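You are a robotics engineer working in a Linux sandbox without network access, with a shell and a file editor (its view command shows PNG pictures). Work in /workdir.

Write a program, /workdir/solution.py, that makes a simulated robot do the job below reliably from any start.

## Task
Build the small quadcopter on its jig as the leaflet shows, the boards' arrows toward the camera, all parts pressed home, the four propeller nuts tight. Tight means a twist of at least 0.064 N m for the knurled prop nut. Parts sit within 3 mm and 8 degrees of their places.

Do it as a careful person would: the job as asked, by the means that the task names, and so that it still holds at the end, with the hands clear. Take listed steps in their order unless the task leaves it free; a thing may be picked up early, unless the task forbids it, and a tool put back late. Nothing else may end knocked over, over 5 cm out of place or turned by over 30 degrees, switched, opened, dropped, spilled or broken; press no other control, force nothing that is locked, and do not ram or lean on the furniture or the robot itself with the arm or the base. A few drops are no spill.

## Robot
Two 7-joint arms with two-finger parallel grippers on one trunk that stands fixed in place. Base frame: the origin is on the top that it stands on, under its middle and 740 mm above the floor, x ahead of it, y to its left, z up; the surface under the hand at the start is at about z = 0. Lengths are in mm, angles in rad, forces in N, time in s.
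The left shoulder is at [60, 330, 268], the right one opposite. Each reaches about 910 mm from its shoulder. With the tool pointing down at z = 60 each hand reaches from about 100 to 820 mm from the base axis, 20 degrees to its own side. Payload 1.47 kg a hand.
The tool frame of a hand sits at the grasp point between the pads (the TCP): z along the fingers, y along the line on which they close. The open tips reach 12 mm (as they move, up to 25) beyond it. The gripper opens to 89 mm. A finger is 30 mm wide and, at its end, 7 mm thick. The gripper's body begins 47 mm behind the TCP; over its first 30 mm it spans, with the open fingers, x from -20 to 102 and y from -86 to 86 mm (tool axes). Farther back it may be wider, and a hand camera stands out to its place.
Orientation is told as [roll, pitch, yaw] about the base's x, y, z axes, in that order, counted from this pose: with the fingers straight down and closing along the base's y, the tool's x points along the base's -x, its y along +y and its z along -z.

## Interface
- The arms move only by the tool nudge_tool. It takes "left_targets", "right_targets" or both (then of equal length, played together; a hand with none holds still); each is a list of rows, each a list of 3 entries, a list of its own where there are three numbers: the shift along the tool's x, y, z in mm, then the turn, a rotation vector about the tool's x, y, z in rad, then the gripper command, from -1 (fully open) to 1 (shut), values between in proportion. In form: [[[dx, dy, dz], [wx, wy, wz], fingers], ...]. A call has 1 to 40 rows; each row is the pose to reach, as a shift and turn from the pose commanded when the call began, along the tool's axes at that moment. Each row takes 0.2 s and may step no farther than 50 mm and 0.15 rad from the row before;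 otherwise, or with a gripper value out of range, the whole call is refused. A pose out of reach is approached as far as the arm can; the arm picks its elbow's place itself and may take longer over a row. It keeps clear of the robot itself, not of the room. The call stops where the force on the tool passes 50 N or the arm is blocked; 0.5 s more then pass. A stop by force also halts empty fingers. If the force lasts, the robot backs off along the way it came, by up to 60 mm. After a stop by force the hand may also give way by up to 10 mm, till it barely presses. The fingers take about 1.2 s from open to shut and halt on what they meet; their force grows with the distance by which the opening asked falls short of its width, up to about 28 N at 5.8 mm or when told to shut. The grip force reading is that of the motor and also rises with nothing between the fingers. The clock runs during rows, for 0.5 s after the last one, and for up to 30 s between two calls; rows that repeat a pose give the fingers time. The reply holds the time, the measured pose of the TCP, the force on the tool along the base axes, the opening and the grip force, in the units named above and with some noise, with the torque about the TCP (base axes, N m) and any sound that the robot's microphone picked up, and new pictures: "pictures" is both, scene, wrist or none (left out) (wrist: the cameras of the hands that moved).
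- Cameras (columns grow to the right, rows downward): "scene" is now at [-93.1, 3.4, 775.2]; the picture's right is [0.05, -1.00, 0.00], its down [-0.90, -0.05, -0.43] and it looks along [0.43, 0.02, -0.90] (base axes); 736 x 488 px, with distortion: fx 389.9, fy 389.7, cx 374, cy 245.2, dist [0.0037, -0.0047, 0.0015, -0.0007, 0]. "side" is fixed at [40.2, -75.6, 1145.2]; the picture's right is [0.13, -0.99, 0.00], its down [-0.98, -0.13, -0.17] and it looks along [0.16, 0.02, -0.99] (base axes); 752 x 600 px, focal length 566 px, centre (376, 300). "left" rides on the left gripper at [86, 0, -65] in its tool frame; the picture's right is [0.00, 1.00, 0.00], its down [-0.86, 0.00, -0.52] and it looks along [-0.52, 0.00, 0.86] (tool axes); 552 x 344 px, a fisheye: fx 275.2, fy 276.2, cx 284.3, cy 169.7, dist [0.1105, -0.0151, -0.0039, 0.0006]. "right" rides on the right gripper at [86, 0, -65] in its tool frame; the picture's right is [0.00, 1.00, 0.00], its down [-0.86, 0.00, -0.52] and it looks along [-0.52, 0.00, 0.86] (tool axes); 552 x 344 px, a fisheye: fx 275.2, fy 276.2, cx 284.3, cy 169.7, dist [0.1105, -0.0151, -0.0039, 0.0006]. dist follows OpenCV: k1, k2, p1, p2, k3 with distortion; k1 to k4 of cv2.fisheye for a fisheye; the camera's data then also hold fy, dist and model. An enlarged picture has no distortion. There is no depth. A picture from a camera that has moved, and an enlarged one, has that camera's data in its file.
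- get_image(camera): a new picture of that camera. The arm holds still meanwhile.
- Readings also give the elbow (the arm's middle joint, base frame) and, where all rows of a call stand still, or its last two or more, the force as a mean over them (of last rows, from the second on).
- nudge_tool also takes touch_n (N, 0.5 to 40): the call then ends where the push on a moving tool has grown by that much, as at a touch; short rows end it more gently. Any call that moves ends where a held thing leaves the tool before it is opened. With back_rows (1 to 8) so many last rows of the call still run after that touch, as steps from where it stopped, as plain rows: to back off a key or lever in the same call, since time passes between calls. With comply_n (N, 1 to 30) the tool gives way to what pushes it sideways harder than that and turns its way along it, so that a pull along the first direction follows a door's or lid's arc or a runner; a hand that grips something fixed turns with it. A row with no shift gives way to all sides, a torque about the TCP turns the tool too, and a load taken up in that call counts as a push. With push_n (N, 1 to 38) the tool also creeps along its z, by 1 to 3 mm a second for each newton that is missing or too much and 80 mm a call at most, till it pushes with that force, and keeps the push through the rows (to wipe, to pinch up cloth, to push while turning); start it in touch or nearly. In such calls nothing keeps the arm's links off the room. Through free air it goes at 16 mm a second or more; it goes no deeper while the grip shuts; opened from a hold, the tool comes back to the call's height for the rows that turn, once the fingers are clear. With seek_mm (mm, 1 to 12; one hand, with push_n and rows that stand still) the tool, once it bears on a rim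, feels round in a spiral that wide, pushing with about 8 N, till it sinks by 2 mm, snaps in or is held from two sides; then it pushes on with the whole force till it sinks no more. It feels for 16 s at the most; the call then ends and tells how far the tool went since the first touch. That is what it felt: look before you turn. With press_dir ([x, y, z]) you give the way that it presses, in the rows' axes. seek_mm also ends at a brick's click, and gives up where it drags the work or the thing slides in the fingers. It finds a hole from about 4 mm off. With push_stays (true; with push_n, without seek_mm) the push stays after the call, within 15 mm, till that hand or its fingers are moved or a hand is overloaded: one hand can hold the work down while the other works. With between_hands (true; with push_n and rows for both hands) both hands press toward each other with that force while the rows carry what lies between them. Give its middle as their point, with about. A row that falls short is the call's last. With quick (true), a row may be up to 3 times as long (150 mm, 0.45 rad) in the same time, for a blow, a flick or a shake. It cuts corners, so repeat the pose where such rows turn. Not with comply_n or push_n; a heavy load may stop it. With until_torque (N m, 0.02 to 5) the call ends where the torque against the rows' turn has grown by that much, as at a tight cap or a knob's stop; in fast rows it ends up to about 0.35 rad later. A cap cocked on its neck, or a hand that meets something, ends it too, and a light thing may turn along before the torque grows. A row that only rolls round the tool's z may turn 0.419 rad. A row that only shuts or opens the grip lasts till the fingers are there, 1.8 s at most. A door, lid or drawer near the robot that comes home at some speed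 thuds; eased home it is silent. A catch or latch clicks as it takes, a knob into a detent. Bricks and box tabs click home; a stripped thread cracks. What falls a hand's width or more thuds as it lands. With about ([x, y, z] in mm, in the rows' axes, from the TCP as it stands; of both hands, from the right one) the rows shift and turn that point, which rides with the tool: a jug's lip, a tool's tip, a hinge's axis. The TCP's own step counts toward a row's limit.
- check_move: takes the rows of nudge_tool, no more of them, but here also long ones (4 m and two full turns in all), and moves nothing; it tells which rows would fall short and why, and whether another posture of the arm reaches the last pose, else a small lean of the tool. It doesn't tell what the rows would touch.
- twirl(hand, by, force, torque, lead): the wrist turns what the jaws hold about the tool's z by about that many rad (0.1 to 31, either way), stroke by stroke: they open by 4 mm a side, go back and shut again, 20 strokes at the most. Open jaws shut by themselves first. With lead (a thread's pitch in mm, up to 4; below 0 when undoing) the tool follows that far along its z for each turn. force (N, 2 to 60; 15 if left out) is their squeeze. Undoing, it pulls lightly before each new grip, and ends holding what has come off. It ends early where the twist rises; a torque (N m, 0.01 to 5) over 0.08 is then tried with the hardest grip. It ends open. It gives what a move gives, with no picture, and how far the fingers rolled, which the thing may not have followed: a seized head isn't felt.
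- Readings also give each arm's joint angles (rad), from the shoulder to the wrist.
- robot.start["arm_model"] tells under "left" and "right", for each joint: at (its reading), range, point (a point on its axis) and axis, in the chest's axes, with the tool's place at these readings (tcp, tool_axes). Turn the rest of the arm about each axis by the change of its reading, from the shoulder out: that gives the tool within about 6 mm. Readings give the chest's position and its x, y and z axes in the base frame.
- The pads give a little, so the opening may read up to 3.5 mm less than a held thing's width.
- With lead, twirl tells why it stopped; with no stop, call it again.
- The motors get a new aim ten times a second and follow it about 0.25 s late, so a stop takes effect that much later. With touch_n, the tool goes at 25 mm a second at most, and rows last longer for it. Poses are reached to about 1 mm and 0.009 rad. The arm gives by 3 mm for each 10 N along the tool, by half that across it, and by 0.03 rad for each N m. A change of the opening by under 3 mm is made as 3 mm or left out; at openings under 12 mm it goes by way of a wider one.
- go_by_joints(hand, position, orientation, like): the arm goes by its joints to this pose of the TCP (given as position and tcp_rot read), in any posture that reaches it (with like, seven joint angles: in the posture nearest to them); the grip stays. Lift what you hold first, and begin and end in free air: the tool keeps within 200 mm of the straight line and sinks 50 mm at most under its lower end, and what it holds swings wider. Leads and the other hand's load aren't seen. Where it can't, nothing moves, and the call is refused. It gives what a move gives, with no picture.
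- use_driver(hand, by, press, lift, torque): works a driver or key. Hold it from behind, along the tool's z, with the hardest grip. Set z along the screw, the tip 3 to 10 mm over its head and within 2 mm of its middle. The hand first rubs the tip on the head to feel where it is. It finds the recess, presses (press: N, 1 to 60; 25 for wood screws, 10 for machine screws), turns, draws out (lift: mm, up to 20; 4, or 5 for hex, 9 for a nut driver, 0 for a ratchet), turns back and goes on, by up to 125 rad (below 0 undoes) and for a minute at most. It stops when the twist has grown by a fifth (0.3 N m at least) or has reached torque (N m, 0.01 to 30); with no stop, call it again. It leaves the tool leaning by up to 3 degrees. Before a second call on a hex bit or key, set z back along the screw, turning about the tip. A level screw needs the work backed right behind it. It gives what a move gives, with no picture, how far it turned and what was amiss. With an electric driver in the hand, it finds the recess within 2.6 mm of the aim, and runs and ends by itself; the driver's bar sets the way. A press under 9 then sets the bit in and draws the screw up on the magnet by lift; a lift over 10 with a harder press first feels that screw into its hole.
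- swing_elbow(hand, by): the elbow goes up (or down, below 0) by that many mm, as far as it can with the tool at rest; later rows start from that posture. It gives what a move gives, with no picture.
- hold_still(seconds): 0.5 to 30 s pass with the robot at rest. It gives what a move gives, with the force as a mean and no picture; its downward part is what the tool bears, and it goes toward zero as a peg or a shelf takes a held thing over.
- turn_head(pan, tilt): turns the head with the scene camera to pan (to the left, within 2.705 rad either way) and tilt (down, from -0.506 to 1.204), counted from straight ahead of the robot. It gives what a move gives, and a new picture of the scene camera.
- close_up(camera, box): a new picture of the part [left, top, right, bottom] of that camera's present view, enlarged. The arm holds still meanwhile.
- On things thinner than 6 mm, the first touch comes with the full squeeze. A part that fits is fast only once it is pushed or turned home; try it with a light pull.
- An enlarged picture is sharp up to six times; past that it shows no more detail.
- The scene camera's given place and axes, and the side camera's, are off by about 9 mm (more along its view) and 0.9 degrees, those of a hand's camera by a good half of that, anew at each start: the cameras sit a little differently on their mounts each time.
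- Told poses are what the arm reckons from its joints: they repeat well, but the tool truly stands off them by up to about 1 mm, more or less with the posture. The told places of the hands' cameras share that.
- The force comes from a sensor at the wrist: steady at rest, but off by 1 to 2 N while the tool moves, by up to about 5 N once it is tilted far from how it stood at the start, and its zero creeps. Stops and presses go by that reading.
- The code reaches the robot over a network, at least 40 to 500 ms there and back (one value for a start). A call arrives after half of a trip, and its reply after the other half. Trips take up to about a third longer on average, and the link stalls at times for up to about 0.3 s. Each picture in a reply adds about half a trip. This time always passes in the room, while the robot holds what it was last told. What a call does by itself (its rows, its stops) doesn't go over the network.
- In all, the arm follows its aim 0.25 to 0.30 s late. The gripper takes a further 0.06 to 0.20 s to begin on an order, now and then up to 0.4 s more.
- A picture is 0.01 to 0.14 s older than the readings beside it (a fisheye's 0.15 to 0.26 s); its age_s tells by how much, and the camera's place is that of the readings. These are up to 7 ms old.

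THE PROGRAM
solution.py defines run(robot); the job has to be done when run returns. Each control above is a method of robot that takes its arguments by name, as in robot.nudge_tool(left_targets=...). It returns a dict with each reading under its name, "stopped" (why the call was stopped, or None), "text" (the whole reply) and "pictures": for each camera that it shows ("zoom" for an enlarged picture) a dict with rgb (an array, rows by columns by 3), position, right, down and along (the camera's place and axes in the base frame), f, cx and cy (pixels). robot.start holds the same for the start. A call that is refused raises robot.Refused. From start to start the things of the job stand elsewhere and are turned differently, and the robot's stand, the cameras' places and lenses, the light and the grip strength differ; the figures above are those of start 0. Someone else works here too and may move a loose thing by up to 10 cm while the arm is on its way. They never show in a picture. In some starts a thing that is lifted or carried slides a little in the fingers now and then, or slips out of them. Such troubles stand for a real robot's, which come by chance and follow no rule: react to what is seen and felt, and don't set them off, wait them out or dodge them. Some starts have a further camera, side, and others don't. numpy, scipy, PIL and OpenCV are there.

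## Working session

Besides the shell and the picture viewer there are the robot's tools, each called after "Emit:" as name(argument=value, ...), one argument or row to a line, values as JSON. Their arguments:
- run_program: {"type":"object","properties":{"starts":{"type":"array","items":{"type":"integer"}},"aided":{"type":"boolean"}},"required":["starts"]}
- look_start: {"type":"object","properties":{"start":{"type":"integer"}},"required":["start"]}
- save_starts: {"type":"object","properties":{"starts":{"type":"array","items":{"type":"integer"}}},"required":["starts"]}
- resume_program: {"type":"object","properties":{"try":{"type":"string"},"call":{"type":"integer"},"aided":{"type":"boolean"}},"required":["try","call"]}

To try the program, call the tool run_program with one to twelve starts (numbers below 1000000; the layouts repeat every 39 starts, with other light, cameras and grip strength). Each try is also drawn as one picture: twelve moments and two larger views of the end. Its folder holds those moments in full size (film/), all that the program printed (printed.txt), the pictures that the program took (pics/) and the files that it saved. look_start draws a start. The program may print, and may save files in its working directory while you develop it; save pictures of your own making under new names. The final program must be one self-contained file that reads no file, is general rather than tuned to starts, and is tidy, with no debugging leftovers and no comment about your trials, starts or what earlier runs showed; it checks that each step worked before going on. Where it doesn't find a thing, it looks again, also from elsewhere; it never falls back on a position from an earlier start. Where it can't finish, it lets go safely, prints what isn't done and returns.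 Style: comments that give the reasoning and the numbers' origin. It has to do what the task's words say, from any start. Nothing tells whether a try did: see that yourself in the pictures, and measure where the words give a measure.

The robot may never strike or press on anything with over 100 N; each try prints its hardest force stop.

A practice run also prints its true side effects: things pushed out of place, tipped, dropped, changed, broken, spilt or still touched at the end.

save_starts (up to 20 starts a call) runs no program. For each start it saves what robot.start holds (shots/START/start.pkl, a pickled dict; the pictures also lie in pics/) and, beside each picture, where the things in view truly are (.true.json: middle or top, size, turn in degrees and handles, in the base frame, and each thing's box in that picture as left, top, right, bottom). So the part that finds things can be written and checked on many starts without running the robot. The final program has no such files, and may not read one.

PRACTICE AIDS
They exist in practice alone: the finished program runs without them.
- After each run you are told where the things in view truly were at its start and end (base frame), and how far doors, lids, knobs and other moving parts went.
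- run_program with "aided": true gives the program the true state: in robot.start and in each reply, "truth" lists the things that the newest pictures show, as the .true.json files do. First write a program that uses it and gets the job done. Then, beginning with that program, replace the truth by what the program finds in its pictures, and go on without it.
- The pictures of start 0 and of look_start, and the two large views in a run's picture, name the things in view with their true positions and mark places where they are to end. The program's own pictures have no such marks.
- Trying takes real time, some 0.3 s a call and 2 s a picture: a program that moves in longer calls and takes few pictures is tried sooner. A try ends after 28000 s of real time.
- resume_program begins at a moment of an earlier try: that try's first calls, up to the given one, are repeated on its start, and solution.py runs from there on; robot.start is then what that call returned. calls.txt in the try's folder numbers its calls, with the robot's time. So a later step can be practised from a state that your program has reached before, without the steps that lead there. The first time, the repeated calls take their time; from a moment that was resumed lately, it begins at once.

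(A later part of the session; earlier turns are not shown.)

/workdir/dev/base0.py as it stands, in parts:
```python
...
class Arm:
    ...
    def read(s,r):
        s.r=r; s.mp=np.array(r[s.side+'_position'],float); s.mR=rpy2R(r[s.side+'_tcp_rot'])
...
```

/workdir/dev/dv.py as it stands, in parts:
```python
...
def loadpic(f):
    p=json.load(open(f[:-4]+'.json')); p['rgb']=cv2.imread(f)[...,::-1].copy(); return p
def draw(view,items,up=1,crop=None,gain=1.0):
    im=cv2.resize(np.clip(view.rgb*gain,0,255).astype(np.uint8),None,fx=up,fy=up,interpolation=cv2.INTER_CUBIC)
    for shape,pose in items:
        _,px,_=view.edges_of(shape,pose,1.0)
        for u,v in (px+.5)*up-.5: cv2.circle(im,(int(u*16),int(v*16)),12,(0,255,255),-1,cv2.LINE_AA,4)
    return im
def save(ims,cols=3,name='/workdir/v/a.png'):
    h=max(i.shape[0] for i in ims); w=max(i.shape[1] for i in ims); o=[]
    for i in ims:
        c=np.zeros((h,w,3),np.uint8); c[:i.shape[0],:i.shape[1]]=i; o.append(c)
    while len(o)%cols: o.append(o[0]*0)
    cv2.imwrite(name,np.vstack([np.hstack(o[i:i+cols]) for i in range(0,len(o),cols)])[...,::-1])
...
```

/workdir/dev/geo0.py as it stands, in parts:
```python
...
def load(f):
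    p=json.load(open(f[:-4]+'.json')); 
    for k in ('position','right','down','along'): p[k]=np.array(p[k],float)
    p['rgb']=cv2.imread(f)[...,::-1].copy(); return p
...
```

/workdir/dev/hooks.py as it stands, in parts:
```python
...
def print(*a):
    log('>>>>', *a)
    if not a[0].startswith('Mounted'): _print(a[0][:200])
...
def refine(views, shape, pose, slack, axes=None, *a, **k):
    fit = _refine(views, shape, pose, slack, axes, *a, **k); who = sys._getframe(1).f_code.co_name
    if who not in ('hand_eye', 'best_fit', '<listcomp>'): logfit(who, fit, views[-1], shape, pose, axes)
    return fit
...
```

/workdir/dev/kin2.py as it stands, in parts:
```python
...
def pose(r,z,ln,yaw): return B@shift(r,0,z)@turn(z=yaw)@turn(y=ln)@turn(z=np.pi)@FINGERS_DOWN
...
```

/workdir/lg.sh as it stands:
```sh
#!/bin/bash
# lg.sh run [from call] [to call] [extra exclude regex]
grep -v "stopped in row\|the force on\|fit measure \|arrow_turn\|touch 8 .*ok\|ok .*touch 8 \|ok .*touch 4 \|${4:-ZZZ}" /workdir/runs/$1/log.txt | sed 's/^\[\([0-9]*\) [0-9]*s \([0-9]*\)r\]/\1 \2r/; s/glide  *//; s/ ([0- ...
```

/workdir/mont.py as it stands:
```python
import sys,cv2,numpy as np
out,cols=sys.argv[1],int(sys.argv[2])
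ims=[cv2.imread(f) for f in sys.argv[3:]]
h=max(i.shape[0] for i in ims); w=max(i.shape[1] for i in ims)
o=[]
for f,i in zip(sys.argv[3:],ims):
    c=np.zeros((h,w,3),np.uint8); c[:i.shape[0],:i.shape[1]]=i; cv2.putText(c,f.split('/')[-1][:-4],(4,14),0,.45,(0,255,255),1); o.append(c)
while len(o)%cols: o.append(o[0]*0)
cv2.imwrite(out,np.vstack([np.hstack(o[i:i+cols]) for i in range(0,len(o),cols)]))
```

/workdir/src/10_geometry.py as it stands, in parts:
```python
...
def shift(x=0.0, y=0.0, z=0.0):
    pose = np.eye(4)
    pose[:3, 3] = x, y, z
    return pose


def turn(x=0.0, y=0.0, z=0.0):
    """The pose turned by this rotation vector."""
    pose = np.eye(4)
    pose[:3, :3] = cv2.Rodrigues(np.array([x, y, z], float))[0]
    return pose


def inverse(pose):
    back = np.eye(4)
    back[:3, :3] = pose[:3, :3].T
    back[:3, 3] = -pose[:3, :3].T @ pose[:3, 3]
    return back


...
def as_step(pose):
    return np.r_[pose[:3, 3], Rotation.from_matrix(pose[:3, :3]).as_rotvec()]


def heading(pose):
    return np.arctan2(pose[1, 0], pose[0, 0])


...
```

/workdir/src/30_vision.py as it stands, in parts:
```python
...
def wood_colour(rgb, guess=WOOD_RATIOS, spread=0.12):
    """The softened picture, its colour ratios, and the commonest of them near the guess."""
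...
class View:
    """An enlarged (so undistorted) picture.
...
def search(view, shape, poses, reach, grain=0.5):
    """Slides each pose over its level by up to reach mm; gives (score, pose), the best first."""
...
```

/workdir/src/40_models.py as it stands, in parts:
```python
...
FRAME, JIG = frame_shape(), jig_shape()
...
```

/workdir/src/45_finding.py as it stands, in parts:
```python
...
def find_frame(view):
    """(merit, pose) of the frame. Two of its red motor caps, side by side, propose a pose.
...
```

```bash
cd /workdir; W=900 ./lg.sh 014_start39; echo; W=900 ./lg.sh 014_start43; ls runs/014_start43 runs/014_start43/pics; cat runs/014_start43/printed.txt | tail -20; cat dev/dv.py; cat truth.py
```

```text
23 79r hand_eye (array([-0.18, -1.73, -1.78, 0.32, -0.1 , 0.38]), array([344.74, 12.81, 21.4 ]), np.float64(167.08))
23 80r fit survey 0.80 [-2.25 -2.32 7.21 -0.3 -0.06 0.22] 
23 147r take_in_scene ante[416,-434,12]55 ante[379,-452,11]35 batt[391,-122,11]83 came[275,145,10]81 deck[574,240,7]90 flig[63,-219,4]79 guar[436,325,15]86 guar[450,197,15]84 guar[290,374,15]74 guar[174,170,15]73 nut[250,-157,7]88 nut[272,-216,7]86 nut[114,-197,7]84 nut[198,43,7]84 oran[368,-205,20]84 oran[386,-354,20]84 rece[205,-15,6]88 rece[322,-466,6]47 rece[323,468,6]46 rece[17,-42,9]44 rece[-12,-345,9]41 rece[-23,-322,6]36 rece[339,481,6]34 rece[319,-443,6]32 spee[58,-86,4]63 teal[380,-305,20]86 teal[374,-255,20]84 vide[179,-185,4]78
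23 147r ==== step 0 speed control board at x 0, y 0 of the frame
28 178r yaw 3.1 az -90 ["row 2, 3 (row 2: robot's body; short by 10.0; N", "row 3 (row 3: robot's body; short by 97.0; NO)", "row 3 (row 3: robot's body; short by 29.0; NO; ", 'ok', 'ok', "row 3 (row 3: robot's body; short by 23.0; anot"]
28 181r yaw 3.1 az -60 ["row 3 (row 3: robot's body; short by 81.0; NO)", "row 3 (row 3: robot's body; short by 36.0; NO)", 'ok', 'ok', 'ok', 'ok']
28 184r yaw 3.1 az -30 ['ok', 'ok', 'ok', 'ok', 'ok', 'ok']
28 188r yaw 3.1 az 0 ["row 2, 3 (row 2: robot's body; short by 18.0; N", "row 3 (row 3: robot's body; short by 104.0; NO;", "row 3 (row 3: robot's body; short by 56.0; NO; ", 'ok', 'ok', 'ok']
28 189r yaw 3.1 az 30 ['ok', 'ok', 'ok', 'ok', 'ok', 'ok']
28 192r yaw 3.1 az 60 ["row 3 (row 3: robot's body; short by 81.0; NO)", "row 3 (row 3: robot's body; short by 36.0; NO)", 'ok', 'ok', 'ok', 'ok']
29 199r yaw 1.9 az -90 ["row 2, 3 (row 2: robot's body; short by 31.0; N", "row 2, 3 (row 2: robot's body; short by 36.0; N", "row 2, 3 (row 2: robot's body; short by 37.0; N", "row 2, 3 (row 2: robot's body; short by 33.0; a", 'ok', "row 3 (row 3: robot's body; short by 23.0; anot"]
29 203r yaw 1.9 az -60 ["row 3 (row 3: robot's body; short by 56.0; NO; ", "row 3 (row 3: robot's body; short by 51.0; NO; ", "row 3 (row 3: robot's body; short by 22.0; NO; ", "row 3 (row 3: robot's body; short by 10.0; NO; ", 'ok', 'ok']
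29 205r yaw 1.9 az -30 ["row 3 (row 3: robot's body; short by 36.0; NO)", 'ok', 'ok', 'ok', 'ok', 'ok']
29 209r yaw 1.9 az 0 ["row 3 (row 3: robot's body; short by 81.0; NO)", "row 3 (row 3: robot's body; short by 36.0; NO)", "row 3 (row 3: robot's body; short by 25.0; NO; ", 'ok', 'ok', 'ok']
29 212r yaw 1.9 az 30 ["row 2, 3 (row 2: robot's body; short by 5.0; NO", "row 3 (row 3: robot's body; short by 42.0; NO)", "row 3 (row 3: robot's body; short by 27.0; NO; ", 'ok', 'ok', 'ok']
29 215r yaw 1.9 az 60 ["row 3 (row 3: robot's body; short by 36.0; NO)", "row 3 (row 3: robot's body; short by 35.0; NO; ", 'ok', 'ok', 'ok', 'ok']
30 223r yaw -1.9 az -90 ["row 3 (row 3: robot's body; short by 45.0; anot", "row 3 (row 3: robot's body; short by 59.0; anot", "row 3 (row 3: robot's body; short by 79.0; NO; ", "row 3 (row 3: robot's body; short by 92.0; NO; ", "row 3 (row 3: robot's body; short by 103.0; ano", "row 2, 3 (row 2: robot's body; short by 25.0; a"]
30 227r yaw -1.9 az -60 ["row 3 (row 3: robot's body; short by 36.0; NO)", "row 3 (row 3: robot's body; short by 35.0; NO; ", "row 3 (row 3: robot's body; short by 17.0; anot", "row 3 (row 3: robot's body; short by 35.0; anot", "row 3 (row 3: robot's body; short by 45.0; anot", "row 3 (row 3: robot's body; short by 55.0; anot"]
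30 230r yaw -1.9 az -30 ["row 2, 3 (row 2: robot's body; short by 5.0; NO", "row 3 (row 3: robot's body; short by 43.0; NO)", "row 3 (row 3: robot's body; short by 28.0; NO; ", 'ok', 'ok', 'ok']
30 233r yaw -1.9 az 0 ["row 3 (row 3: robot's body; short by 81.0; NO)", "row 3 (row 3: robot's body; short by 36.0; NO)", "row 3 (row 3: robot's body; short by 25.0; NO; ", 'ok', 'ok', 'ok']
30 235r yaw -1.9 az 30 ["row 3 (row 3: robot's body; short by 36.0; NO)", 'ok', 'ok', 'ok', 'ok', 'ok']
30 239r yaw -1.9 az 60 ["row 3 (row 3: robot's body; short by 91.0; NO; ", "row 3 (row 3: robot's body; short by 66.0; NO; ", "row 3 (row 3: robot's body; short by 22.0; NO; ", "row 3 (row 3: robot's body; short by 12.0; NO; ", "row 3 (row 3: robot's body; short by 11.0; anot", 'ok']

runs/014_start43:
calls.txt
dbg
film
film.png
log.txt
pics
printed.txt
solution.py

runs/014_start43/pics:
000_left.json
000_left.png
000_right.json
000_right.png
000_scene.json
000_scene.png
000_side.json
000_side.png
005_scene.json
005_scene.png
006_zoom.json
006_zoom.png
007_zoom.json
007_zoom.png
008_zoom.json
008_zoom.png
009_zoom.json
009_zoom.png
010_zoom.json
010_zoom.png
011_zoom.json
011_zoom.png
012_zoom.json
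012_zoom.png
013_zoom.json
013_zoom.png
014_zoom.json
014_zoom.png
015_zoom.json
015_zoom.png
021_zoom.json
021_zoom.png
023_zoom.json
023_zoom.png
026_zoom.json
026_zoom.png
028_zoom.json
028_zoom.png
    job, _ = begin(robot, None); checkpoint(job, 0)
             ~~~~~^^^^^^^^^^^^^
  File "solution.py", line 2151, in begin
    R = Logged(robot); job = Job(R); job.survey()
                                     ~~~~~~~~~~^^
  File "solution.py", line 1989, in survey
    self.lookout.survey()
    ~~~~~~~~~~~~~~~~~~~^^
  File "solution.py", line 1375, in survey
    self.take_up(min(mover.arms, key=lambda arm: mover.arm_cost(arm, rough)))
    ~~~~~~~~~~~~^^^^^^^^^^^^^^^^^^^^^^^^^^^^^^^^^^^^^^^^^^^^^^^^^^^^^^^^^^^^^
  File "solution.py", line 1401, in take_up
    arm.mount, arm.frame = hand_eye(shots, self.room.assembly(), frame)
                           ~~~~~~~~^^^^^^^^^^^^^^^^^^^^^^^^^^^^^^^^^^^^
  File "solution.py", line 2110, in g
    t = time.time(); r = f(*a, **k); x = show(r, *a, **k)
                         ~^^^^^^^^^
  File "solution.py", line 861, in hand_eye
    raise Trouble("the frame cannot be measured")
<run_path>.Trouble: the frame cannot be measured
import sys,glob,json,pickle,os
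for f in sorted(glob.glob('/workdir/src/*.py')): exec(compile(open(f).read(),f,'exec'))
np.set_printoptions(precision=2,suppress=True,linewidth=160)
def loadpic(f):
    p=json.load(open(f[:-4]+'.json')); p['rgb']=cv2.imread(f)[...,::-1].copy(); return p
def draw(view,items,up=1,crop=None,gain=1.0):
    im=cv2.resize(np.clip(view.rgb*gain,0,255).astype(np.uint8),None,fx=up,fy=up,interpolation=cv2.INTER_CUBIC)
    for shape,pose in items:
        _,px,_=view.edges_of(shape,pose,1.0)
        for u,v in (px+.5)*up-.5: cv2.circle(im,(int(u*16),int(v*16)),12,(0,255,255),-1,cv2.LINE_AA,4)
    return im
def save(ims,cols=3,name='/workdir/v/a.png'):
    h=max(i.shape[0] for i in ims); w=max(i.shape[1] for i in ims); o=[]
    for i in ims:
        c=np.zeros((h,w,3),np.uint8); c[:i.shape[0],:i.shape[1]]=i; o.append(c)
    while len(o)%cols: o.append(o[0]*0)
    cv2.imwrite(name,np.vstack([np.hstack(o[i:i+cols]) for i in range(0,len(o),cols)])[...,::-1])
def fitdims(build,dims,obs,free=None,rounds=(1.2,.8,.6,.4,.3,.3),slack=(5,5,5,.05,.05,.05),prior=1.0,verbose=True):
    """obs: list of [views, pose, (slack)]; joint fit of the dims and the poses."""
    dims=dict(dims); free=list(free or dims); d0=np.array([dims[k] for k in free]); n=len(free)
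    steps=[np.zeros(6) for o in obs]; base=[o[1].copy() for o in obs]
    def P(i,s): return shift(*base[i][:3,3])@as_pose(s)@shift(*-base[i][:3,3])@base[i]
    def pts(sh,eye): 
        c=[c for s in sh for c in s.outline(eye,.7)]; return np.vstack([a for a,b in c])
    for reach in rounds:
        H=np.zeros((n+6*len(obs),)*2); g=np.zeros(len(H)); sh=build(dims); errs=[]
        shs=[build({**dims,k:dims[k]+1e-4}) for k in free]
        for i,o in enumerate(obs):
            pose=P(i,steps[i])
            for v in o[0]:
                eye=carry(inverse(pose),v.eye); p,t,seen=visible_edges(sh,eye,.7,placed(v.screens,inverse(pose)))
                px=v.project(carry(pose,p)); run=v.project(carry(pose,p+.05*t))-px; sc=v.scale(pose[:3,3])
                seen&=v.shows(px,4)&(np.linalg.norm(run,axis=1)>.015*sc); nr=unit(run)[:,::-1]*[1,-1]
                span=max(2,reach*sc); e=v.nearest_edges(px[seen],nr[seen],span); w=np.nan_to_num(np.clip(1-(e/span)**2,0,1)**2); errs.append(e/sc)
                J=np.zeros((seen.sum(),len(H)))
                for k,s2 in enumerate(shs):
                    p2=pts(s2,eye)
                    if len(p2)==len(p): J[:,k]=(((v.project(carry(pose,p2))-px)*nr).sum(1)/1e-4)[seen]
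                for k in range(6):
                    d=np.zeros(6); d[k]=1e-4; J[:,n+6*i+k]=(((v.project(carry(P(i,steps[i]+d),p))-px)*nr).sum(1)/1e-4)[seen]
                H+=J.T@(J*w[:,None]); g+=J.T@(np.nan_to_num(e)*w)
            sl=np.array(o[2] if len(o)>2 else slack,float); idx=n+6*i+np.arange(6); H[idx,idx]+=sl**-2; g[idx]-=steps[i]/sl**2
        cur=np.array([dims[k] for k in free]); H[np.arange(n),np.arange(n)]+=prior**-2; g[:n]-=(cur-d0)/prior**2
        x=np.linalg.solve(H,g)
        for k,dx in zip(free,x): dims[k]+=dx
        for i in range(len(obs)): steps[i]+=x[n+6*i:n+6*i+6]
    sd=np.sqrt(np.diag(np.linalg.inv(H)))
    if verbose: print(' '.join(f'{k}={dims[k]:.2f}({s:.2f})' for k,s in zip(free,sd))); print('inl',[round(float(np.mean(np.abs(e)<.15)),2) for e in errs])
    return dims,[P(i,s) for i,s in enumerate(steps)]
import json,glob
def truth(s):
    th={}
    for f in sorted(glob.glob(f'/workdir/shots/{s}/pics/*.true.json')):
        for t in json.load(open(f))['things']:
            th[(t['name'],tuple(t['centre']))]=t
    return list(th.values())
```

```bash
cd /workdir; cat runs/014_start43/calls.txt | cut -c1-220; P=runs/014_start43/pics; python3 mont.py v/a.png 3 $P/005_scene.png $P/006_zoom.png $P/021_zoom.png $P/023_zoom.png $P/026_zoom.png $P/028_zoom.png
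```

```text
1 5.3 s go_by_joints
2 10.6 s go_by_joints
3 11.6 s turn_head
4 12.6 s close_up
5 13.3 s close_up
6 13.4 s close_up
7 13.5 s close_up
8 13.6 s close_up
9 13.7 s close_up
10 13.7 s close_up
11 13.8 s close_up
12 13.9 s close_up
13 14.0 s close_up
14 15.4 s nudge_tool
15 20.6 s go_by_joints
16 21.7 s go_by_joints
17 22.5 s nudge_tool
18 22.6 s close_up
19 25.3 s go_by_joints
20 25.4 s close_up
21 27.9 s go_by_joints
22 27.9 s close_up
23 30.6 s go_by_joints
24 30.7 s close_up
```

View /workdir/v/a.png

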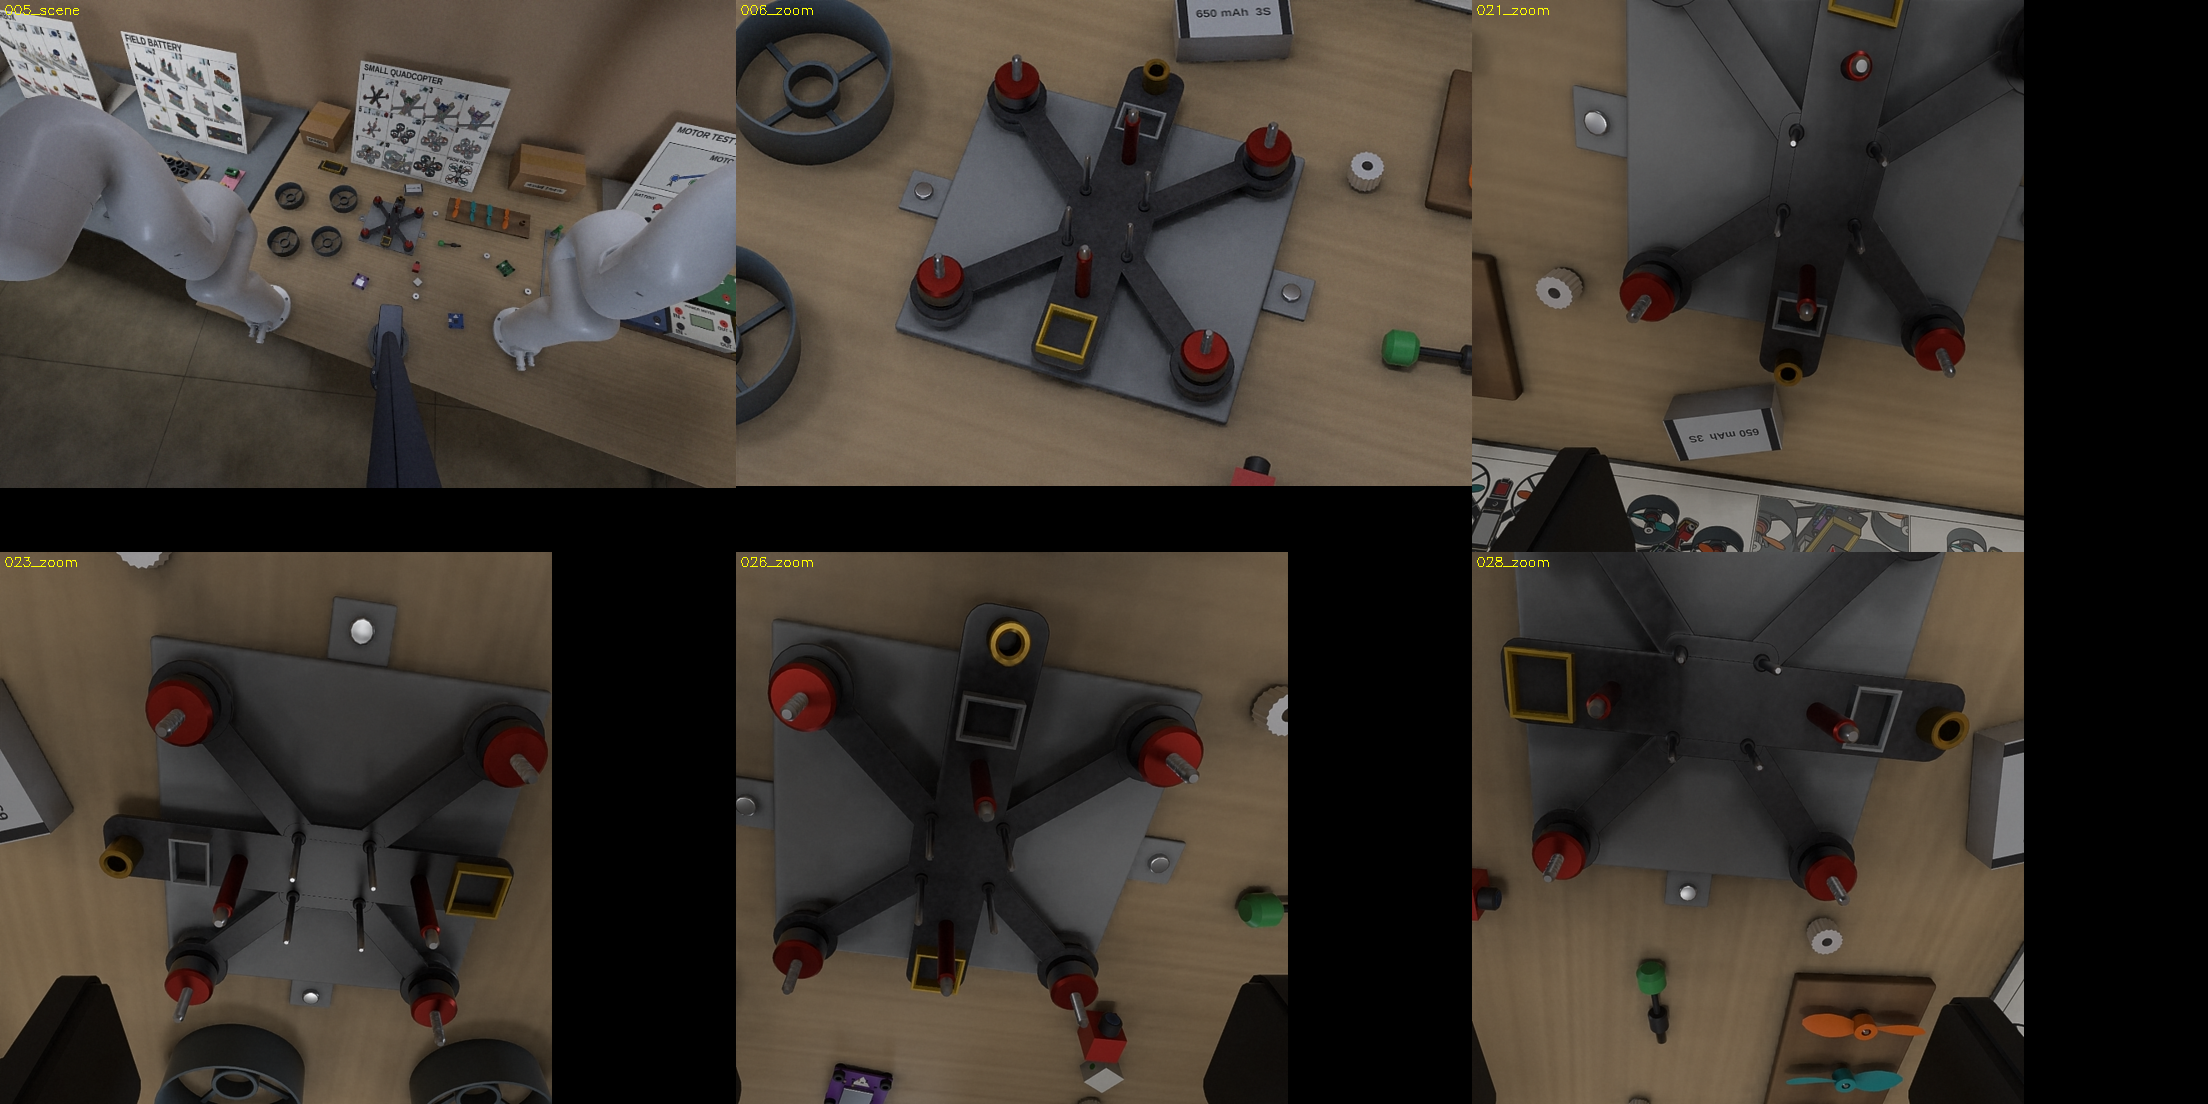

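```bash
cd /workdir; cat > dev/t_he.py <<'E'
exec(open('/workdir/dev/dv.py').read())
import time
P='runs/014_start43/pics/'
sc=loadpic(P+'005_scene.png'); wood=wood_colour(sc['rgb'])[2]
m,rough=find_frame(View(loadpic(P+'006_zoom.png'),wood=wood)); print(m,rough[:3,3],heading(rough)*57.3)
for f in ('021','023','026','028'):
    v=View(loadpic(P+f+'_zoom.png')); t=time.time()
    poses=[shift(z=z)@rough@turn(z=np.radians(a)) for a in range(-4,5,2) for z in (-6,-2,2,6)]
    for reach in (35,70):
        s,p=search(v,FRAME,poses,reach,1.0)[0]; print(f,reach,round(s,2),p[:3,3],heading(p)*57.3,round(time.time()-t,1))
    r=find_frame(View(loadpic(P+f+'_zoom.png'))); print('   ff',r[0],None if r[1] is None else r[1][:3,3],round(time.time()-t,1))
E
python3 dev/t_he.py; for s in 40 41 42 44 45 46; do W=900 ./lg.sh 014_start$s | grep -v "===="; done
```

```text
0.6352655 [355.1   -9.56  21.4 ] 166.99437542546823
021 35 0.14 [337.28   9.21  27.4 ] 168.99452274825373 0.4
021 70 0.14 [337.28   9.21  27.4 ] 168.99452274825373 0.9
   ff 0.0 None 1.0
023 35 0.45 [338.36   6.16  27.4 ] 164.9942281026827 0.4
023 70 0.45 [338.36   6.16  27.4 ] 164.9942281026827 0.9
   ff 0.31101048 [337.31   4.74  21.4 ] 1.1
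026 35 0.44 [351.09   7.16  27.4 ] 168.99452274825373 0.4
026 70 0.44 [351.09   7.16  27.4 ] 168.99452274825373 1.0
   ff 0.34119883 [349.34   7.2   21.4 ] 1.1
028 35 0.11 [342.12  20.37  27.4 ] 164.9942281026827 0.3
028 70 0.14 [339.71  27.83  15.4 ] 170.99467007103922 1.3
   ff 0.0 None 1.5
21 78r hand_eye (array([ 3.86, -2.11, -3.13, -0.37, -0.02, -0.21]), array([394.16, 262.73, 21.39]), np.float64(167.08))
21 79r fit survey 0.70 [ 7.97 -2.12 -13.41 -0.07 0.32 -0.82] 
21 158r take_in_scene ante[239,-133,7]66 ante[409,-249,11]40 ante[201,-202,7]36 batt[529,171,12]83 came[99,65,10]81 deck[600,503,7]87 flig[152,-6,4]80 guar[496,435,15]85 guar[500,599,15]84 nut[77,-55,7]89 nut[307,61,7]89 nut[314,-8,7]88 nut[261,-55,7]87 nut[712,537,7]42 nut[570,-259,7]38 oran[452,69,20]80 oran[452,-82,20]79 rece[128,107,6]84 rece[558,20,6]52 rece[389,505,6]44 rece[378,-311,6]42 rece[736,596,9]37 rece[10,-44,9]36 rece[600,250,9]36 rece[-11,-44,9]36 rece[249,535,6]35 rece[725,585,6]35 rece[180,720,9]32 rece[180,-266,9]31 spee[204,121,4]53 teal[453,-32,20]81 teal[453,18,20]80 vide[205,337,4]56
23 83r hand_eye (array([ 5.4 , 0.61, -0.94, 0.12, 0.45, -0.18]), array([345.1 , 13.36, 21.4 ]), np.float64(167.36))
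23 84r fit survey 0.81 [ 0.51 1. 3.62 0.31 -0.27 -0.05] 
23 138r take_in_scene ante[152,-259,7]58 batt[477,-65,11]80 came[242,-287,10]83 deck[458,199,7]90 flig[128,-104,4]68 guar[549,299,15]85 guar[332,263,15]83 guar[192,189,15]81 nut[186,-148,7]89 nut[168,-222,7]88 nut[133,-162,7]88 nut[192,-364,7]82 nut[517,-517,7]35 oran[420,-191,20]82 oran[413,-341,20]79 rece[177,67,6]72 rece[623,-58,6]52 rece[-10,-347,9]47 rece[16,-44,9]44 rece[342,-489,9]42 rece[535,-415,6]42 rece[55,460,9]42 rece[86,19,6]41 rece[-6,-44,9]40 rece[53,440,6]38 rece[260,465,6]34 rece[-21,-328,6]33 rece[511,-234,6]32 rece[86,-21,6]31 spee[267,-142,5]71 teal[418,-241,20]79 teal[415,-291,20]77 vide[150,-19,4]75
24 78r hand_eye (array([ 3.51, 1.89, -2.68, -0.34, -0.21, -0.72]), array([344.02, 13.25, 21.39]), np.float64(167.54))
24 79r fit survey 0.63 [ -1.25 -18.4 -3.43 -0.22 0.59 0.66] 
24 142r take_in_scene ante[250,-162,7]65 batt[481,-74,12]88 came[157,-198,10]68 deck[552,225,7]88 flig[420,-468,4]72 guar[491,356,15]86 guar[391,221,15]76 guar[211,201,15]73 guar[269,352,15]60 nut[175,-249,7]89 nut[92,-51,7]88 nut[82,-242,7]86 nut[-5,-225,7]85 nut[672,327,7]43 nut[583,167,7]41 nut[676,339,7]40 oran[347,-302,20]85 oran[365,-153,20]84 rece[165,-121,6]86 rece[717,178,6]63 rece[599,168,6]59 rece[329,474,6]58 rece[317,-465,6]54 rece[17,-44,9]46 rece[-10,-348,9]44 rece[542,-417,6]43 rece[533,-529,6]39 rece[396,-525,6]38 rece[513,-223,6]38 rece[340,-484,6]35 rece[-22,-324,6]35 rece[-8,-43,9]33 spee[248,-281,4]77 teal[353,-253,20]85 teal[359,-203,20]84 vide[174,-43,4]63
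21 68r hand_eye (array([ 2.35, -3.98, -3.67, 0.03, 0.19, -0.19]), array([393.99, 263.72, 21.39]), np.float64(167.33))
21 69r fit survey 0.61 [ -5.52 -10.95 -5.5 -0.03 -0.26 0.32] 
21 149r take_in_scene ante[332,-108,11]40 batt[291,85,12]68 came[257,284,10]68 deck[625,505,7]87 flig[288,3,4]81 guar[559,634,15]79 guar[450,427,15]78 nut[390,135,7]93 nut[201,222,7]92 nut[235,-102,7]91 nut[276,-59,7]88 nut[561,-254,7]34 nut[574,-200,7]32 oran[429,-72,20]86 oran[463,74,20]82 rece[229,26,6]89 rece[556,22,6]53 rece[153,646,6]48 rece[713,540,6]47 rece[736,598,9]46 rece[432,564,6]41 rece[380,488,6]40 rece[189,-225,6]39 rece[384,-268,6]38 rece[573,-259,6]36 rece[-20,36,6]33 rece[14,47,9]31 rece[581,-153,6]31 rece[319,448,6]31 rece[393,-229,6]31 spee[332,-124,4]44 teal[440,-24,20]85 teal[452,25,20]84 vide[162,119,4]62
21 76r hand_eye (array([ 3.1 , -4.29, -1.49, 0.02, -0.3 , 0. ]), array([393.41, 263.41, 21.4 ]), np.float64(167.27))
21 77r fit survey 0.79 [ 1.91 -7.44 -4.09 -0.64 0.6 0.57] 
21 170r take_in_scene ante[316,-27,7]58 batt[528,172,11]78 came[246,84,10]79 deck[626,492,7]85 flig[271,5,4]64 guar[483,431,15]81 guar[360,454,15]33 nut[255,130,7]94 nut[190,-126,7]93 nut[221,206,7]93 nut[153,1,7]91 nut[569,-256,7]43 nut[576,-201,7]41 nut[722,586,7]38 oran[431,-79,20]81 oran[467,66,20]75 rece[233,250,6]82 rece[553,22,6]50 rece[156,626,6]45 rece[709,537,6]43 rece[732,596,9]40 rece[201,-187,6]40 rece[583,-154,6]40 rece[182,-267,6]39 rece[381,-308,9]38 rece[686,428,6]38 rece[191,-227,9]35 rece[244,-158,9]34 rece[-40,34,9]34 rece[379,-267,9]34 rece[76,525,6]31 spee[90,-109,4]53 teal[454,18,20]80 teal[442,-31,20]79 vide[179,275,4]76
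21 76r hand_eye (array([-3.38, 3.51, -2.05, -0.27, -0.49, 0.22]), array([393.46, 264.49, 21.4 ]), np.float64(167.44))
21 77r fit survey 0.80 [ 8.01 2.94 10.27 0.46 0.02 -0.14] 
21 148r take_in_scene ante[339,-24,7]50 batt[530,248,11]87 came[205,88,10]82 deck[599,475,7]83 flig[87,59,4]49 guar[488,453,15]81 guar[529,607,15]78 guar[231,368,15]61 nut[226,12,7]93 nut[210,-112,7]92 nut[200,227,7]91 nut[161,-48,7]86 nut[577,-200,7]41 nut[721,588,7]36 oran[431,-58,20]80 oran[421,92,20]76 rece[244,177,6]83 rece[141,-111,6]56 rece[151,609,9]48 rece[703,534,6]44 rece[574,-258,6]43 rece[75,515,6]38 rece[392,-269,9]37 rece[320,440,6]34 rece[730,598,9]33 rece[591,-153,9]32 rece[572,-217,6]31 rece[195,-228,9]31 spee[329,27,4]67 teal[427,-8,20]82 teal[424,42,20]79
```

```bash
cd /workdir; cat > dev/t_he.py <<'E'
exec(open('/workdir/dev/dv.py').read())
import time
P='runs/014_start43/pics/'
sc=loadpic(P+'005_scene.png'); wood=wood_colour(sc['rgb'])[2]
m,rough=find_frame(View(loadpic(P+'006_zoom.png'),wood=wood)); print(m,rough[:3,3],heading(rough)*57.3)
ims=[]
for f in ('021','023','026','028'):
    v=View(loadpic(P+f+'_zoom.png')); t=time.time()
    poses=[shift(z=z)@rough@turn(z=np.radians(a)+b) for a in range(-4,5,2) for z in range(-24,25,4) for b in (0,np.pi)]
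    for s,p in search(v,FRAME,poses,60,1.0)[:3]: print(f,round(s,2),p[:3,3],heading(p)*57.3,round(time.time()-t,1))
    p=search(v,FRAME,poses,60,1.0)[0][1]
    fit=refine([v],FRAME,p,(4, 4, 4, 0.02, 0.02, 0.03), reaches=(2, 1.5, 1, 0.7, 0.5, 0.5)); print('   ',fit.share,as_step(inverse(rough)@fit.pose)*[1,1,1,57.3,57.3,57.3])
    ims.append(draw(v,[(FRAME,fit.pose)],gain=1.5))
save(ims,4)
E
python3 dev/t_he.py
```

```text
0.6352655 [355.1   -9.56  21.4 ] 166.99437542546823
021 0.23 [334.93  15.03  45.4 ] 166.99437542546823 3.5
021 0.22 [337.55  16.2   41.4 ] 164.9942281026827 3.5
021 0.21 [336.39  17.17  45.4 ] 164.9942281026827 3.5
    0.25059856344772546 [ 25.27 -19.75  24.61  -0.15  -0.01  -0.02]
023 0.45 [339.31   8.29  25.4 ] 166.99437542546823 3.0
023 0.44 [339.24   4.97  29.4 ] 166.99437542546823 3.0
023 0.43 [338.32   7.3   25.4 ] 164.9942281026827 3.0
    0.32813975448536353 [ 19.42 -13.67   4.4    0.01  -0.     0.07]
026 0.46 [351.11   7.03  29.4 ] 168.99452274825373 6.2
026 0.46 [354.1    7.47  33.4 ] 168.99452274825373 6.2
026 0.44 [356.94   7.09  37.4 ] 168.99452274825373 6.2
    0.3658418243571082 [  7.02 -15.57   8.57  -0.4   -0.04   1.6 ]
028 0.22 [350.32  24.04  45.4 ] 166.99437542546823 4.2
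028 0.19 [349.1   26.09  45.4 ] 168.99452274825373 4.2
028 0.18 [349.03  26.66  41.4 ] 168.99452274825373 4.2
    0.3403330919623461 [ 11.8  -31.98  24.03   0.29   0.4   -0.01]
```

View /workdir/v/a.png

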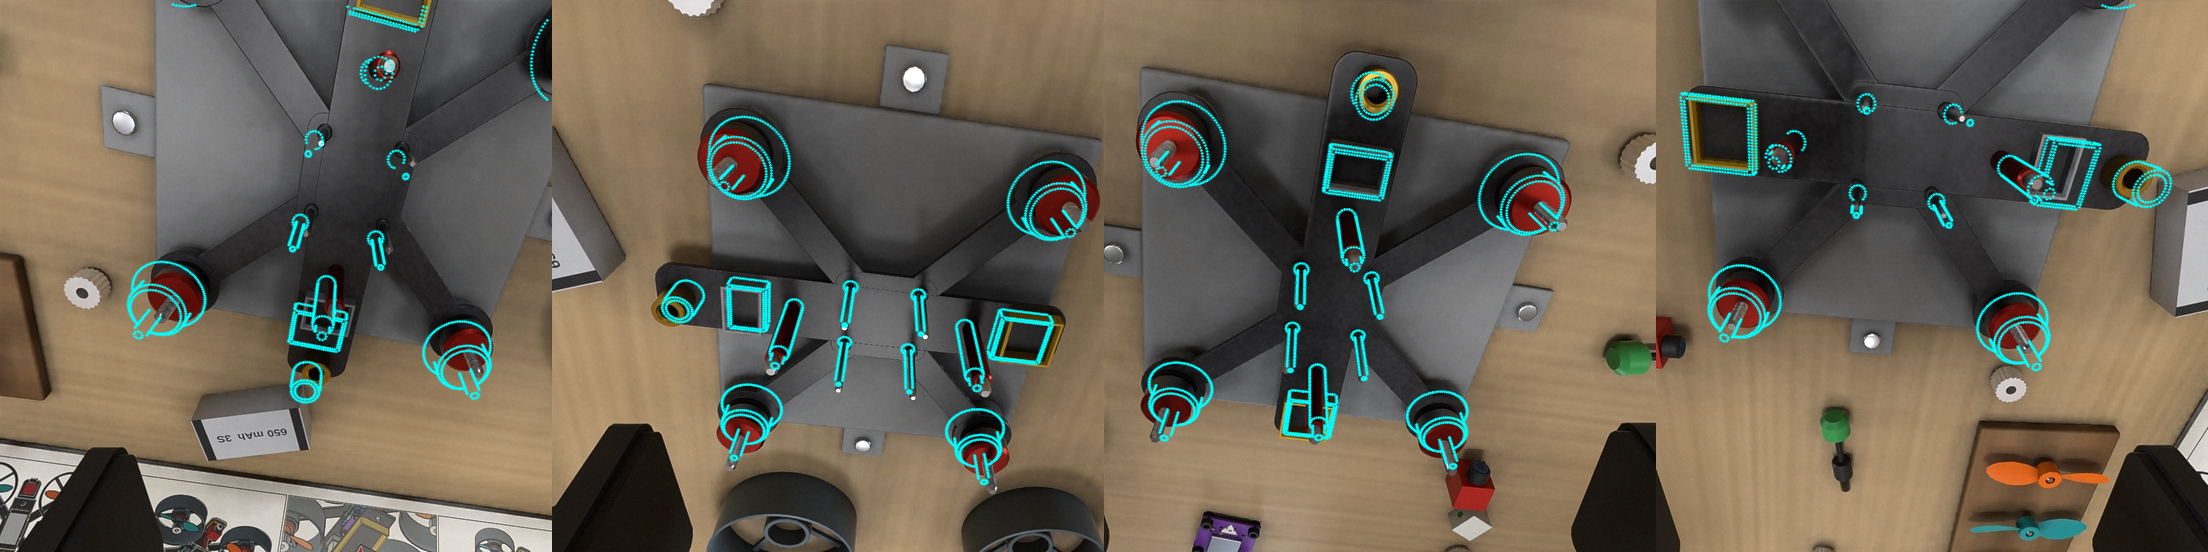

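```bash
cd /workdir; for f in 021 023 026 028; do cat runs/014_start43/pics/${f}_zoom.json | tr -d ' \n'; echo; done; cat runs/014_start43/pics/000_left.json | tr -d ' \n'; echo;  cat runs/014_start43/pics/000_right.json | tr -d ' \n'; echo; cat runs/014_start42/pics/000_right.json | tr -d ' \n'; ls runs/014_start42/pics; tail -c 1500 runs/014_start43/printed.txt | head -5
```

```text
{"position":[294.9,15.1,224.0],"right":[0.0123,0.9999,0.0004],"down":[0.857,-0.0107,0.515],"along":[0.515,-0.006,-0.8571],"f":450.5,"cx":344.9,"cy":339.9,"age_s":0.239}
{"position":[320.9,-118.9,224.4],"right":[-0.9964,0.0849,-0.0004],"down":[0.0724,0.8513,0.5196],"along":[0.0444,0.5177,-0.8544],"f":505.1,"cx":344.5,"cy":303.1,"age_s":0.227}
{"position":[468.6,8.7,224.2],"right":[-0.0542,-0.9986,-0.0003],"down":[-0.8523,0.0461,0.5209],"along":[-0.5202,0.0285,-0.8536],"f":504.9,"cx":209.1,"cy":305.0,"age_s":0.228}
{"position":[339.3,53.6,224.2],"right":[0.9925,-0.1222,-0.0006],"down":[-0.1043,-0.8491,0.5178],"along":[-0.0636,-0.5138,-0.8556],"f":450.6,"cx":206.2,"cy":339.9,"age_s":0.227}
{"position":[293.0,97.5,405.5],"right":[-0.0011,1.0,0.0007],"down":[0.8565,0.0006,0.5162],"along":[0.5162,0.0012,-0.8565],"f":275.2,"cx":284.3,"cy":169.7,"fy":276.2,"dist":[0.1105,-0.0151,-0.0039,0.0006],"model":"fisheye","age_s":0.223}
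{"position":[283.4,-280.0,425.3],"right":[-0.0007,1.0,0.0026],"down":[0.8558,-0.0008,0.5173],"along":[0.5173,0.0026,-0.8558],"f":275.2,"cx":284.3,"cy":169.7,"fy":276.2,"dist":[0.1105,-0.0151,-0.0039,0.0006],"model":"fisheye","age_s":0.186}
{"position":[411.1,-279.8,321.8],"right":[0.0006,1.0,-0.0005],"down":[0.8562,-0.0003,0.5166],"along":[0.5166,-0.0007,-0.8562],"f":275.2,"cx":284.3,"cy":169.7,"fy":276.2,"dist":[0.1105,-0.0151,-0.0039,0.0006],"model":"fisheye","age_s":0.195}000_left.json
000_left.png
000_right.json
000_right.png
000_scene.json
000_scene.png
000_side.json
000_side.png
005_scene.json
005_scene.png
006_zoom.json
006_zoom.png
007_zoom.json
007_zoom.png
008_zoom.json
008_zoom.png
009_zoom.json
009_zoom.png
010_zoom.json
010_zoom.png
011_zoom.json
011_zoom.png
012_zoom.json
012_zoom.png
013_zoom.json
013_zoom.png
014_zoom.json
014_zoom.png
015_zoom.json
015_zoom.png
021_zoom.json
021_zoom.png
023_zoom.json
023_zoom.png
026_zoom.json
026_zoom.png
028_zoom.json
028_zoom.png
Traceback (most recent call last):
```

```bash
cd /workdir; for s in 42 44 40; do for f in 021 023 026 028; do cat runs/014_start$s/pics/${f}_zoom.json | tr -d ' \n'; echo; done; done; cat runs/014_start43/pics/000_scene.json | tr -d ' \n'; echo; cat runs/014_start42/pics/000_scene.json | tr -d ' \n'; echo; python3 - <<'E'
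import json,glob
for s in range(39):
    print(s,[ (c,)+tuple(json.load(open(f'/workdir/shots/{s}/pics/000_{c}.json')).get(k) for k in ('f','cx','cy','dist','model')) for c in ('left','right','scene')]) if s<6 else 0
E
```

```text
{"position":[300.7,27.0,225.0],"right":[-0.0182,0.9998,-0.0005],"down":[0.8566,0.0158,0.5157],"along":[0.5156,0.0089,-0.8567],"f":452.1,"cx":346.0,"cy":341.1,"age_s":0.22}
{"position":[330.7,-105.8,223.9],"right":[-0.9986,0.0539,-0.0002],"down":[0.0459,0.8531,0.5198],"along":[0.0282,0.5191,-0.8543],"f":502.7,"cx":344.0,"cy":306.1,"age_s":0.207}
{"position":[473.1,25.9,224.7],"right":[-0.0276,-0.9997,0.0009],"down":[-0.8533,0.024,0.5209],"along":[-0.5207,0.0136,-0.8536],"f":504.5,"cx":206.8,"cy":306.8,"age_s":0.23}
{"position":[343.6,66.3,224.5],"right":[0.9953,-0.0963,0.0007],"down":[-0.0827,-0.8508,0.5189],"along":[-0.0493,-0.5165,-0.8548],"f":451.1,"cx":206.4,"cy":340.3,"age_s":0.207}





{"position":[479.9,336.0,224.2],"right":[0.5516,-0.8341,0.0011],"down":[-0.7124,-0.4703,0.5208],"along":[-0.4339,-0.288,-0.8536],"f":503.7,"cx":207.4,"cy":305.8,"age_s":0.188}


{"position":[-92.6,6.1,775.7],"right":[0.0903,-0.9959,0.0],"down":[-0.8942,-0.081,-0.4402],"along":[0.4384,0.0397,-0.8979],"f":287.6,"cx":374.0,"cy":245.2,"fy":287.4,"dist":[0.0037,-0.0047,0.0015,-0.0007,0],"model":"radial","age_s":0.04}
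{"position":[-93.3,-2.0,775.0],"right":[-0.0304,-0.9995,0.0],"down":[-0.9025,0.0274,-0.4298],"along":[0.4296,-0.013,-0.9029],"f":349.3,"cx":374.0,"cy":245.2,"fy":349.1,"dist":[0.0037,-0.0047,0.0015,-0.0007,0],"model":"radial","age_s":0.027}
0 [('left', 275.2, 284.3, 169.7, [0.1105, -0.0151, -0.0039, 0.0006], 'fisheye'), ('right', 275.2, 284.3, 169.7, [0.1105, -0.0151, -0.0039, 0.0006], 'fisheye'), ('scene', 389.9, 374.0, 245.2, [0.0037, -0.0047, 0.0015, -0.0007, 0], 'radial')]
1 [('left', 275.2, 284.3, 169.7, [0.1105, -0.0151, -0.0039, 0.0006], 'fisheye'), ('right', 275.2, 284.3, 169.7, [0.1105, -0.0151, -0.0039, 0.0006], 'fisheye'), ('scene', 295.0, 374.0, 245.2, [0.0037, -0.0047, 0.0015, -0.0007, 0], 'radial')]
2 [('left', 275.2, 284.3, 169.7, [0.1105, -0.0151, -0.0039, 0.0006], 'fisheye'), ('right', 275.2, 284.3, 169.7, [0.1105, -0.0151, -0.0039, 0.0006], 'fisheye'), ('scene', 319.3, 374.0, 245.2, [0.0037, -0.0047, 0.0015, -0.0007, 0], 'radial')]
3 [('left', 275.2, 284.3, 169.7, [0.1105, -0.0151, -0.0039, 0.0006], 'fisheye'), ('right', 275.2, 284.3, 169.7, [0.1105, -0.0151, -0.0039, 0.0006], 'fisheye'), ('scene', 313.0, 374.0, 245.2, [0.0037, -0.0047, 0.0015, -0.0007, 0], 'radial')]
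4 [('left', 275.2, 284.3, 169.7, [0.1105, -0.0151, -0.0039, 0.0006], 'fisheye'), ('right', 275.2, 284.3, 169.7, [0.1105, -0.0151, -0.0039, 0.0006], 'fisheye'), ('scene', 323.0, 374.0, 245.2, [0.0037, -0.0047, 0.0015, -0.0007, 0], 'radial')]
5 [('left', 275.2, 284.3, 169.7, [0.1105, -0.0151, -0.0039, 0.0006], 'fisheye'), ('right', 275.2, 284.3, 169.7, [0.1105, -0.0151, -0.0039, 0.0006], 'fisheye'), ('scene', 288.2, 374.0, 245.2, [0.0037, -0.0047, 0.0015, -0.0007, 0], 'radial')]cat: runs/014_start44/pics/021_zoom.json: No such file or directory
cat: runs/014_start44/pics/023_zoom.json: No such file or directory
cat: runs/014_start44/pics/026_zoom.json: No such file or directory
cat: runs/014_start44/pics/028_zoom.json: No such file or directory
cat: runs/014_start40/pics/021_zoom.json: No such file or directory
cat: runs/014_start40/pics/026_zoom.json: No such file or directory
cat: runs/014_start40/pics/028_zoom.json: No such file or directory
```

```bash
cd /workdir; cat > dev/t_he.py <<'E'
exec(open('/workdir/dev/dv.py').read())
import time
P='runs/014_start43/pics/'
rough=shift(344.5,13,21.4)@turn(z=np.radians(167.2))
ims=[]
for f in ('021','023','026','028'):
    v=View(loadpic(P+f+'_zoom.png')); t=time.time(); p=rough
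    for it in range(3):
        poses=[shift(*(v.pose[:3,2]*-z))@p@turn(z=np.radians(a)) for a in range(-2,3,2) for z in range(-24,25,4)]
        s,p=search(v,FRAME,poses,20,1.0)[0]; print(f,round(s,2),p[:3,3],heading(p)*57.3,round(time.time()-t,1))
    fit=refine([v],FRAME,p,(9, 9, 9, 0.04, 0.04, 0.04), reaches=(4,3,3,2,2, 1.5, 1, 0.7, 0.5, 0.5)); print('   ',fit.share,as_step(inverse(v.pose)@fit.pose@inverse(rough)@v.pose)*[1,1,1,57.3,57.3,57.3])
    ims.append(draw(v,[(FRAME,fit.pose)],gain=1.5))
save(ims,4)
E
python3 dev/t_he.py
```

```text
021 0.56 [333.35  18.39  35.11] 167.21231618486792 0.5
021 0.68 [333.36  19.14  35.11] 167.21231618486792 0.8
021 0.66 [333.36  19.14  35.11] 167.21231618486792 1.2
    0.7911741528762806 [  6.13  -3.74 -17.27  -0.33   0.    -0.42]
023 0.63 [337.73   3.17  35.07] 167.21231618486792 0.6
023 0.7 [337.73   3.17  35.07] 167.21231618486792 1.1
023 0.7 [337.73   3.17  35.07] 167.21231618486792 1.6
    0.8534850640113798 [  5.58  -2.79 -18.12  -0.28   0.07  -0.32]
026 0.61 [355.48   8.4   35.06] 167.21231618486792 0.5
026 0.66 [355.44   7.59  35.06] 167.21231618486792 1.0
026 0.65 [355.44   7.59  35.06] 167.21231618486792 1.5
    0.8272506082725061 [  3.68  -3.1  -17.64  -0.31   0.18  -0.43]
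028 0.65 [350.14  25.41  38.51] 167.21231618486792 0.4
028 0.7 [349.98  24.7   35.09] 167.21231618486792 1.0
028 0.71 [349.98  24.7   35.09] 167.21231618486792 1.6
    0.8260547742413027 [  4.99  -4.27 -18.4   -0.36  -0.06  -0.43]
```

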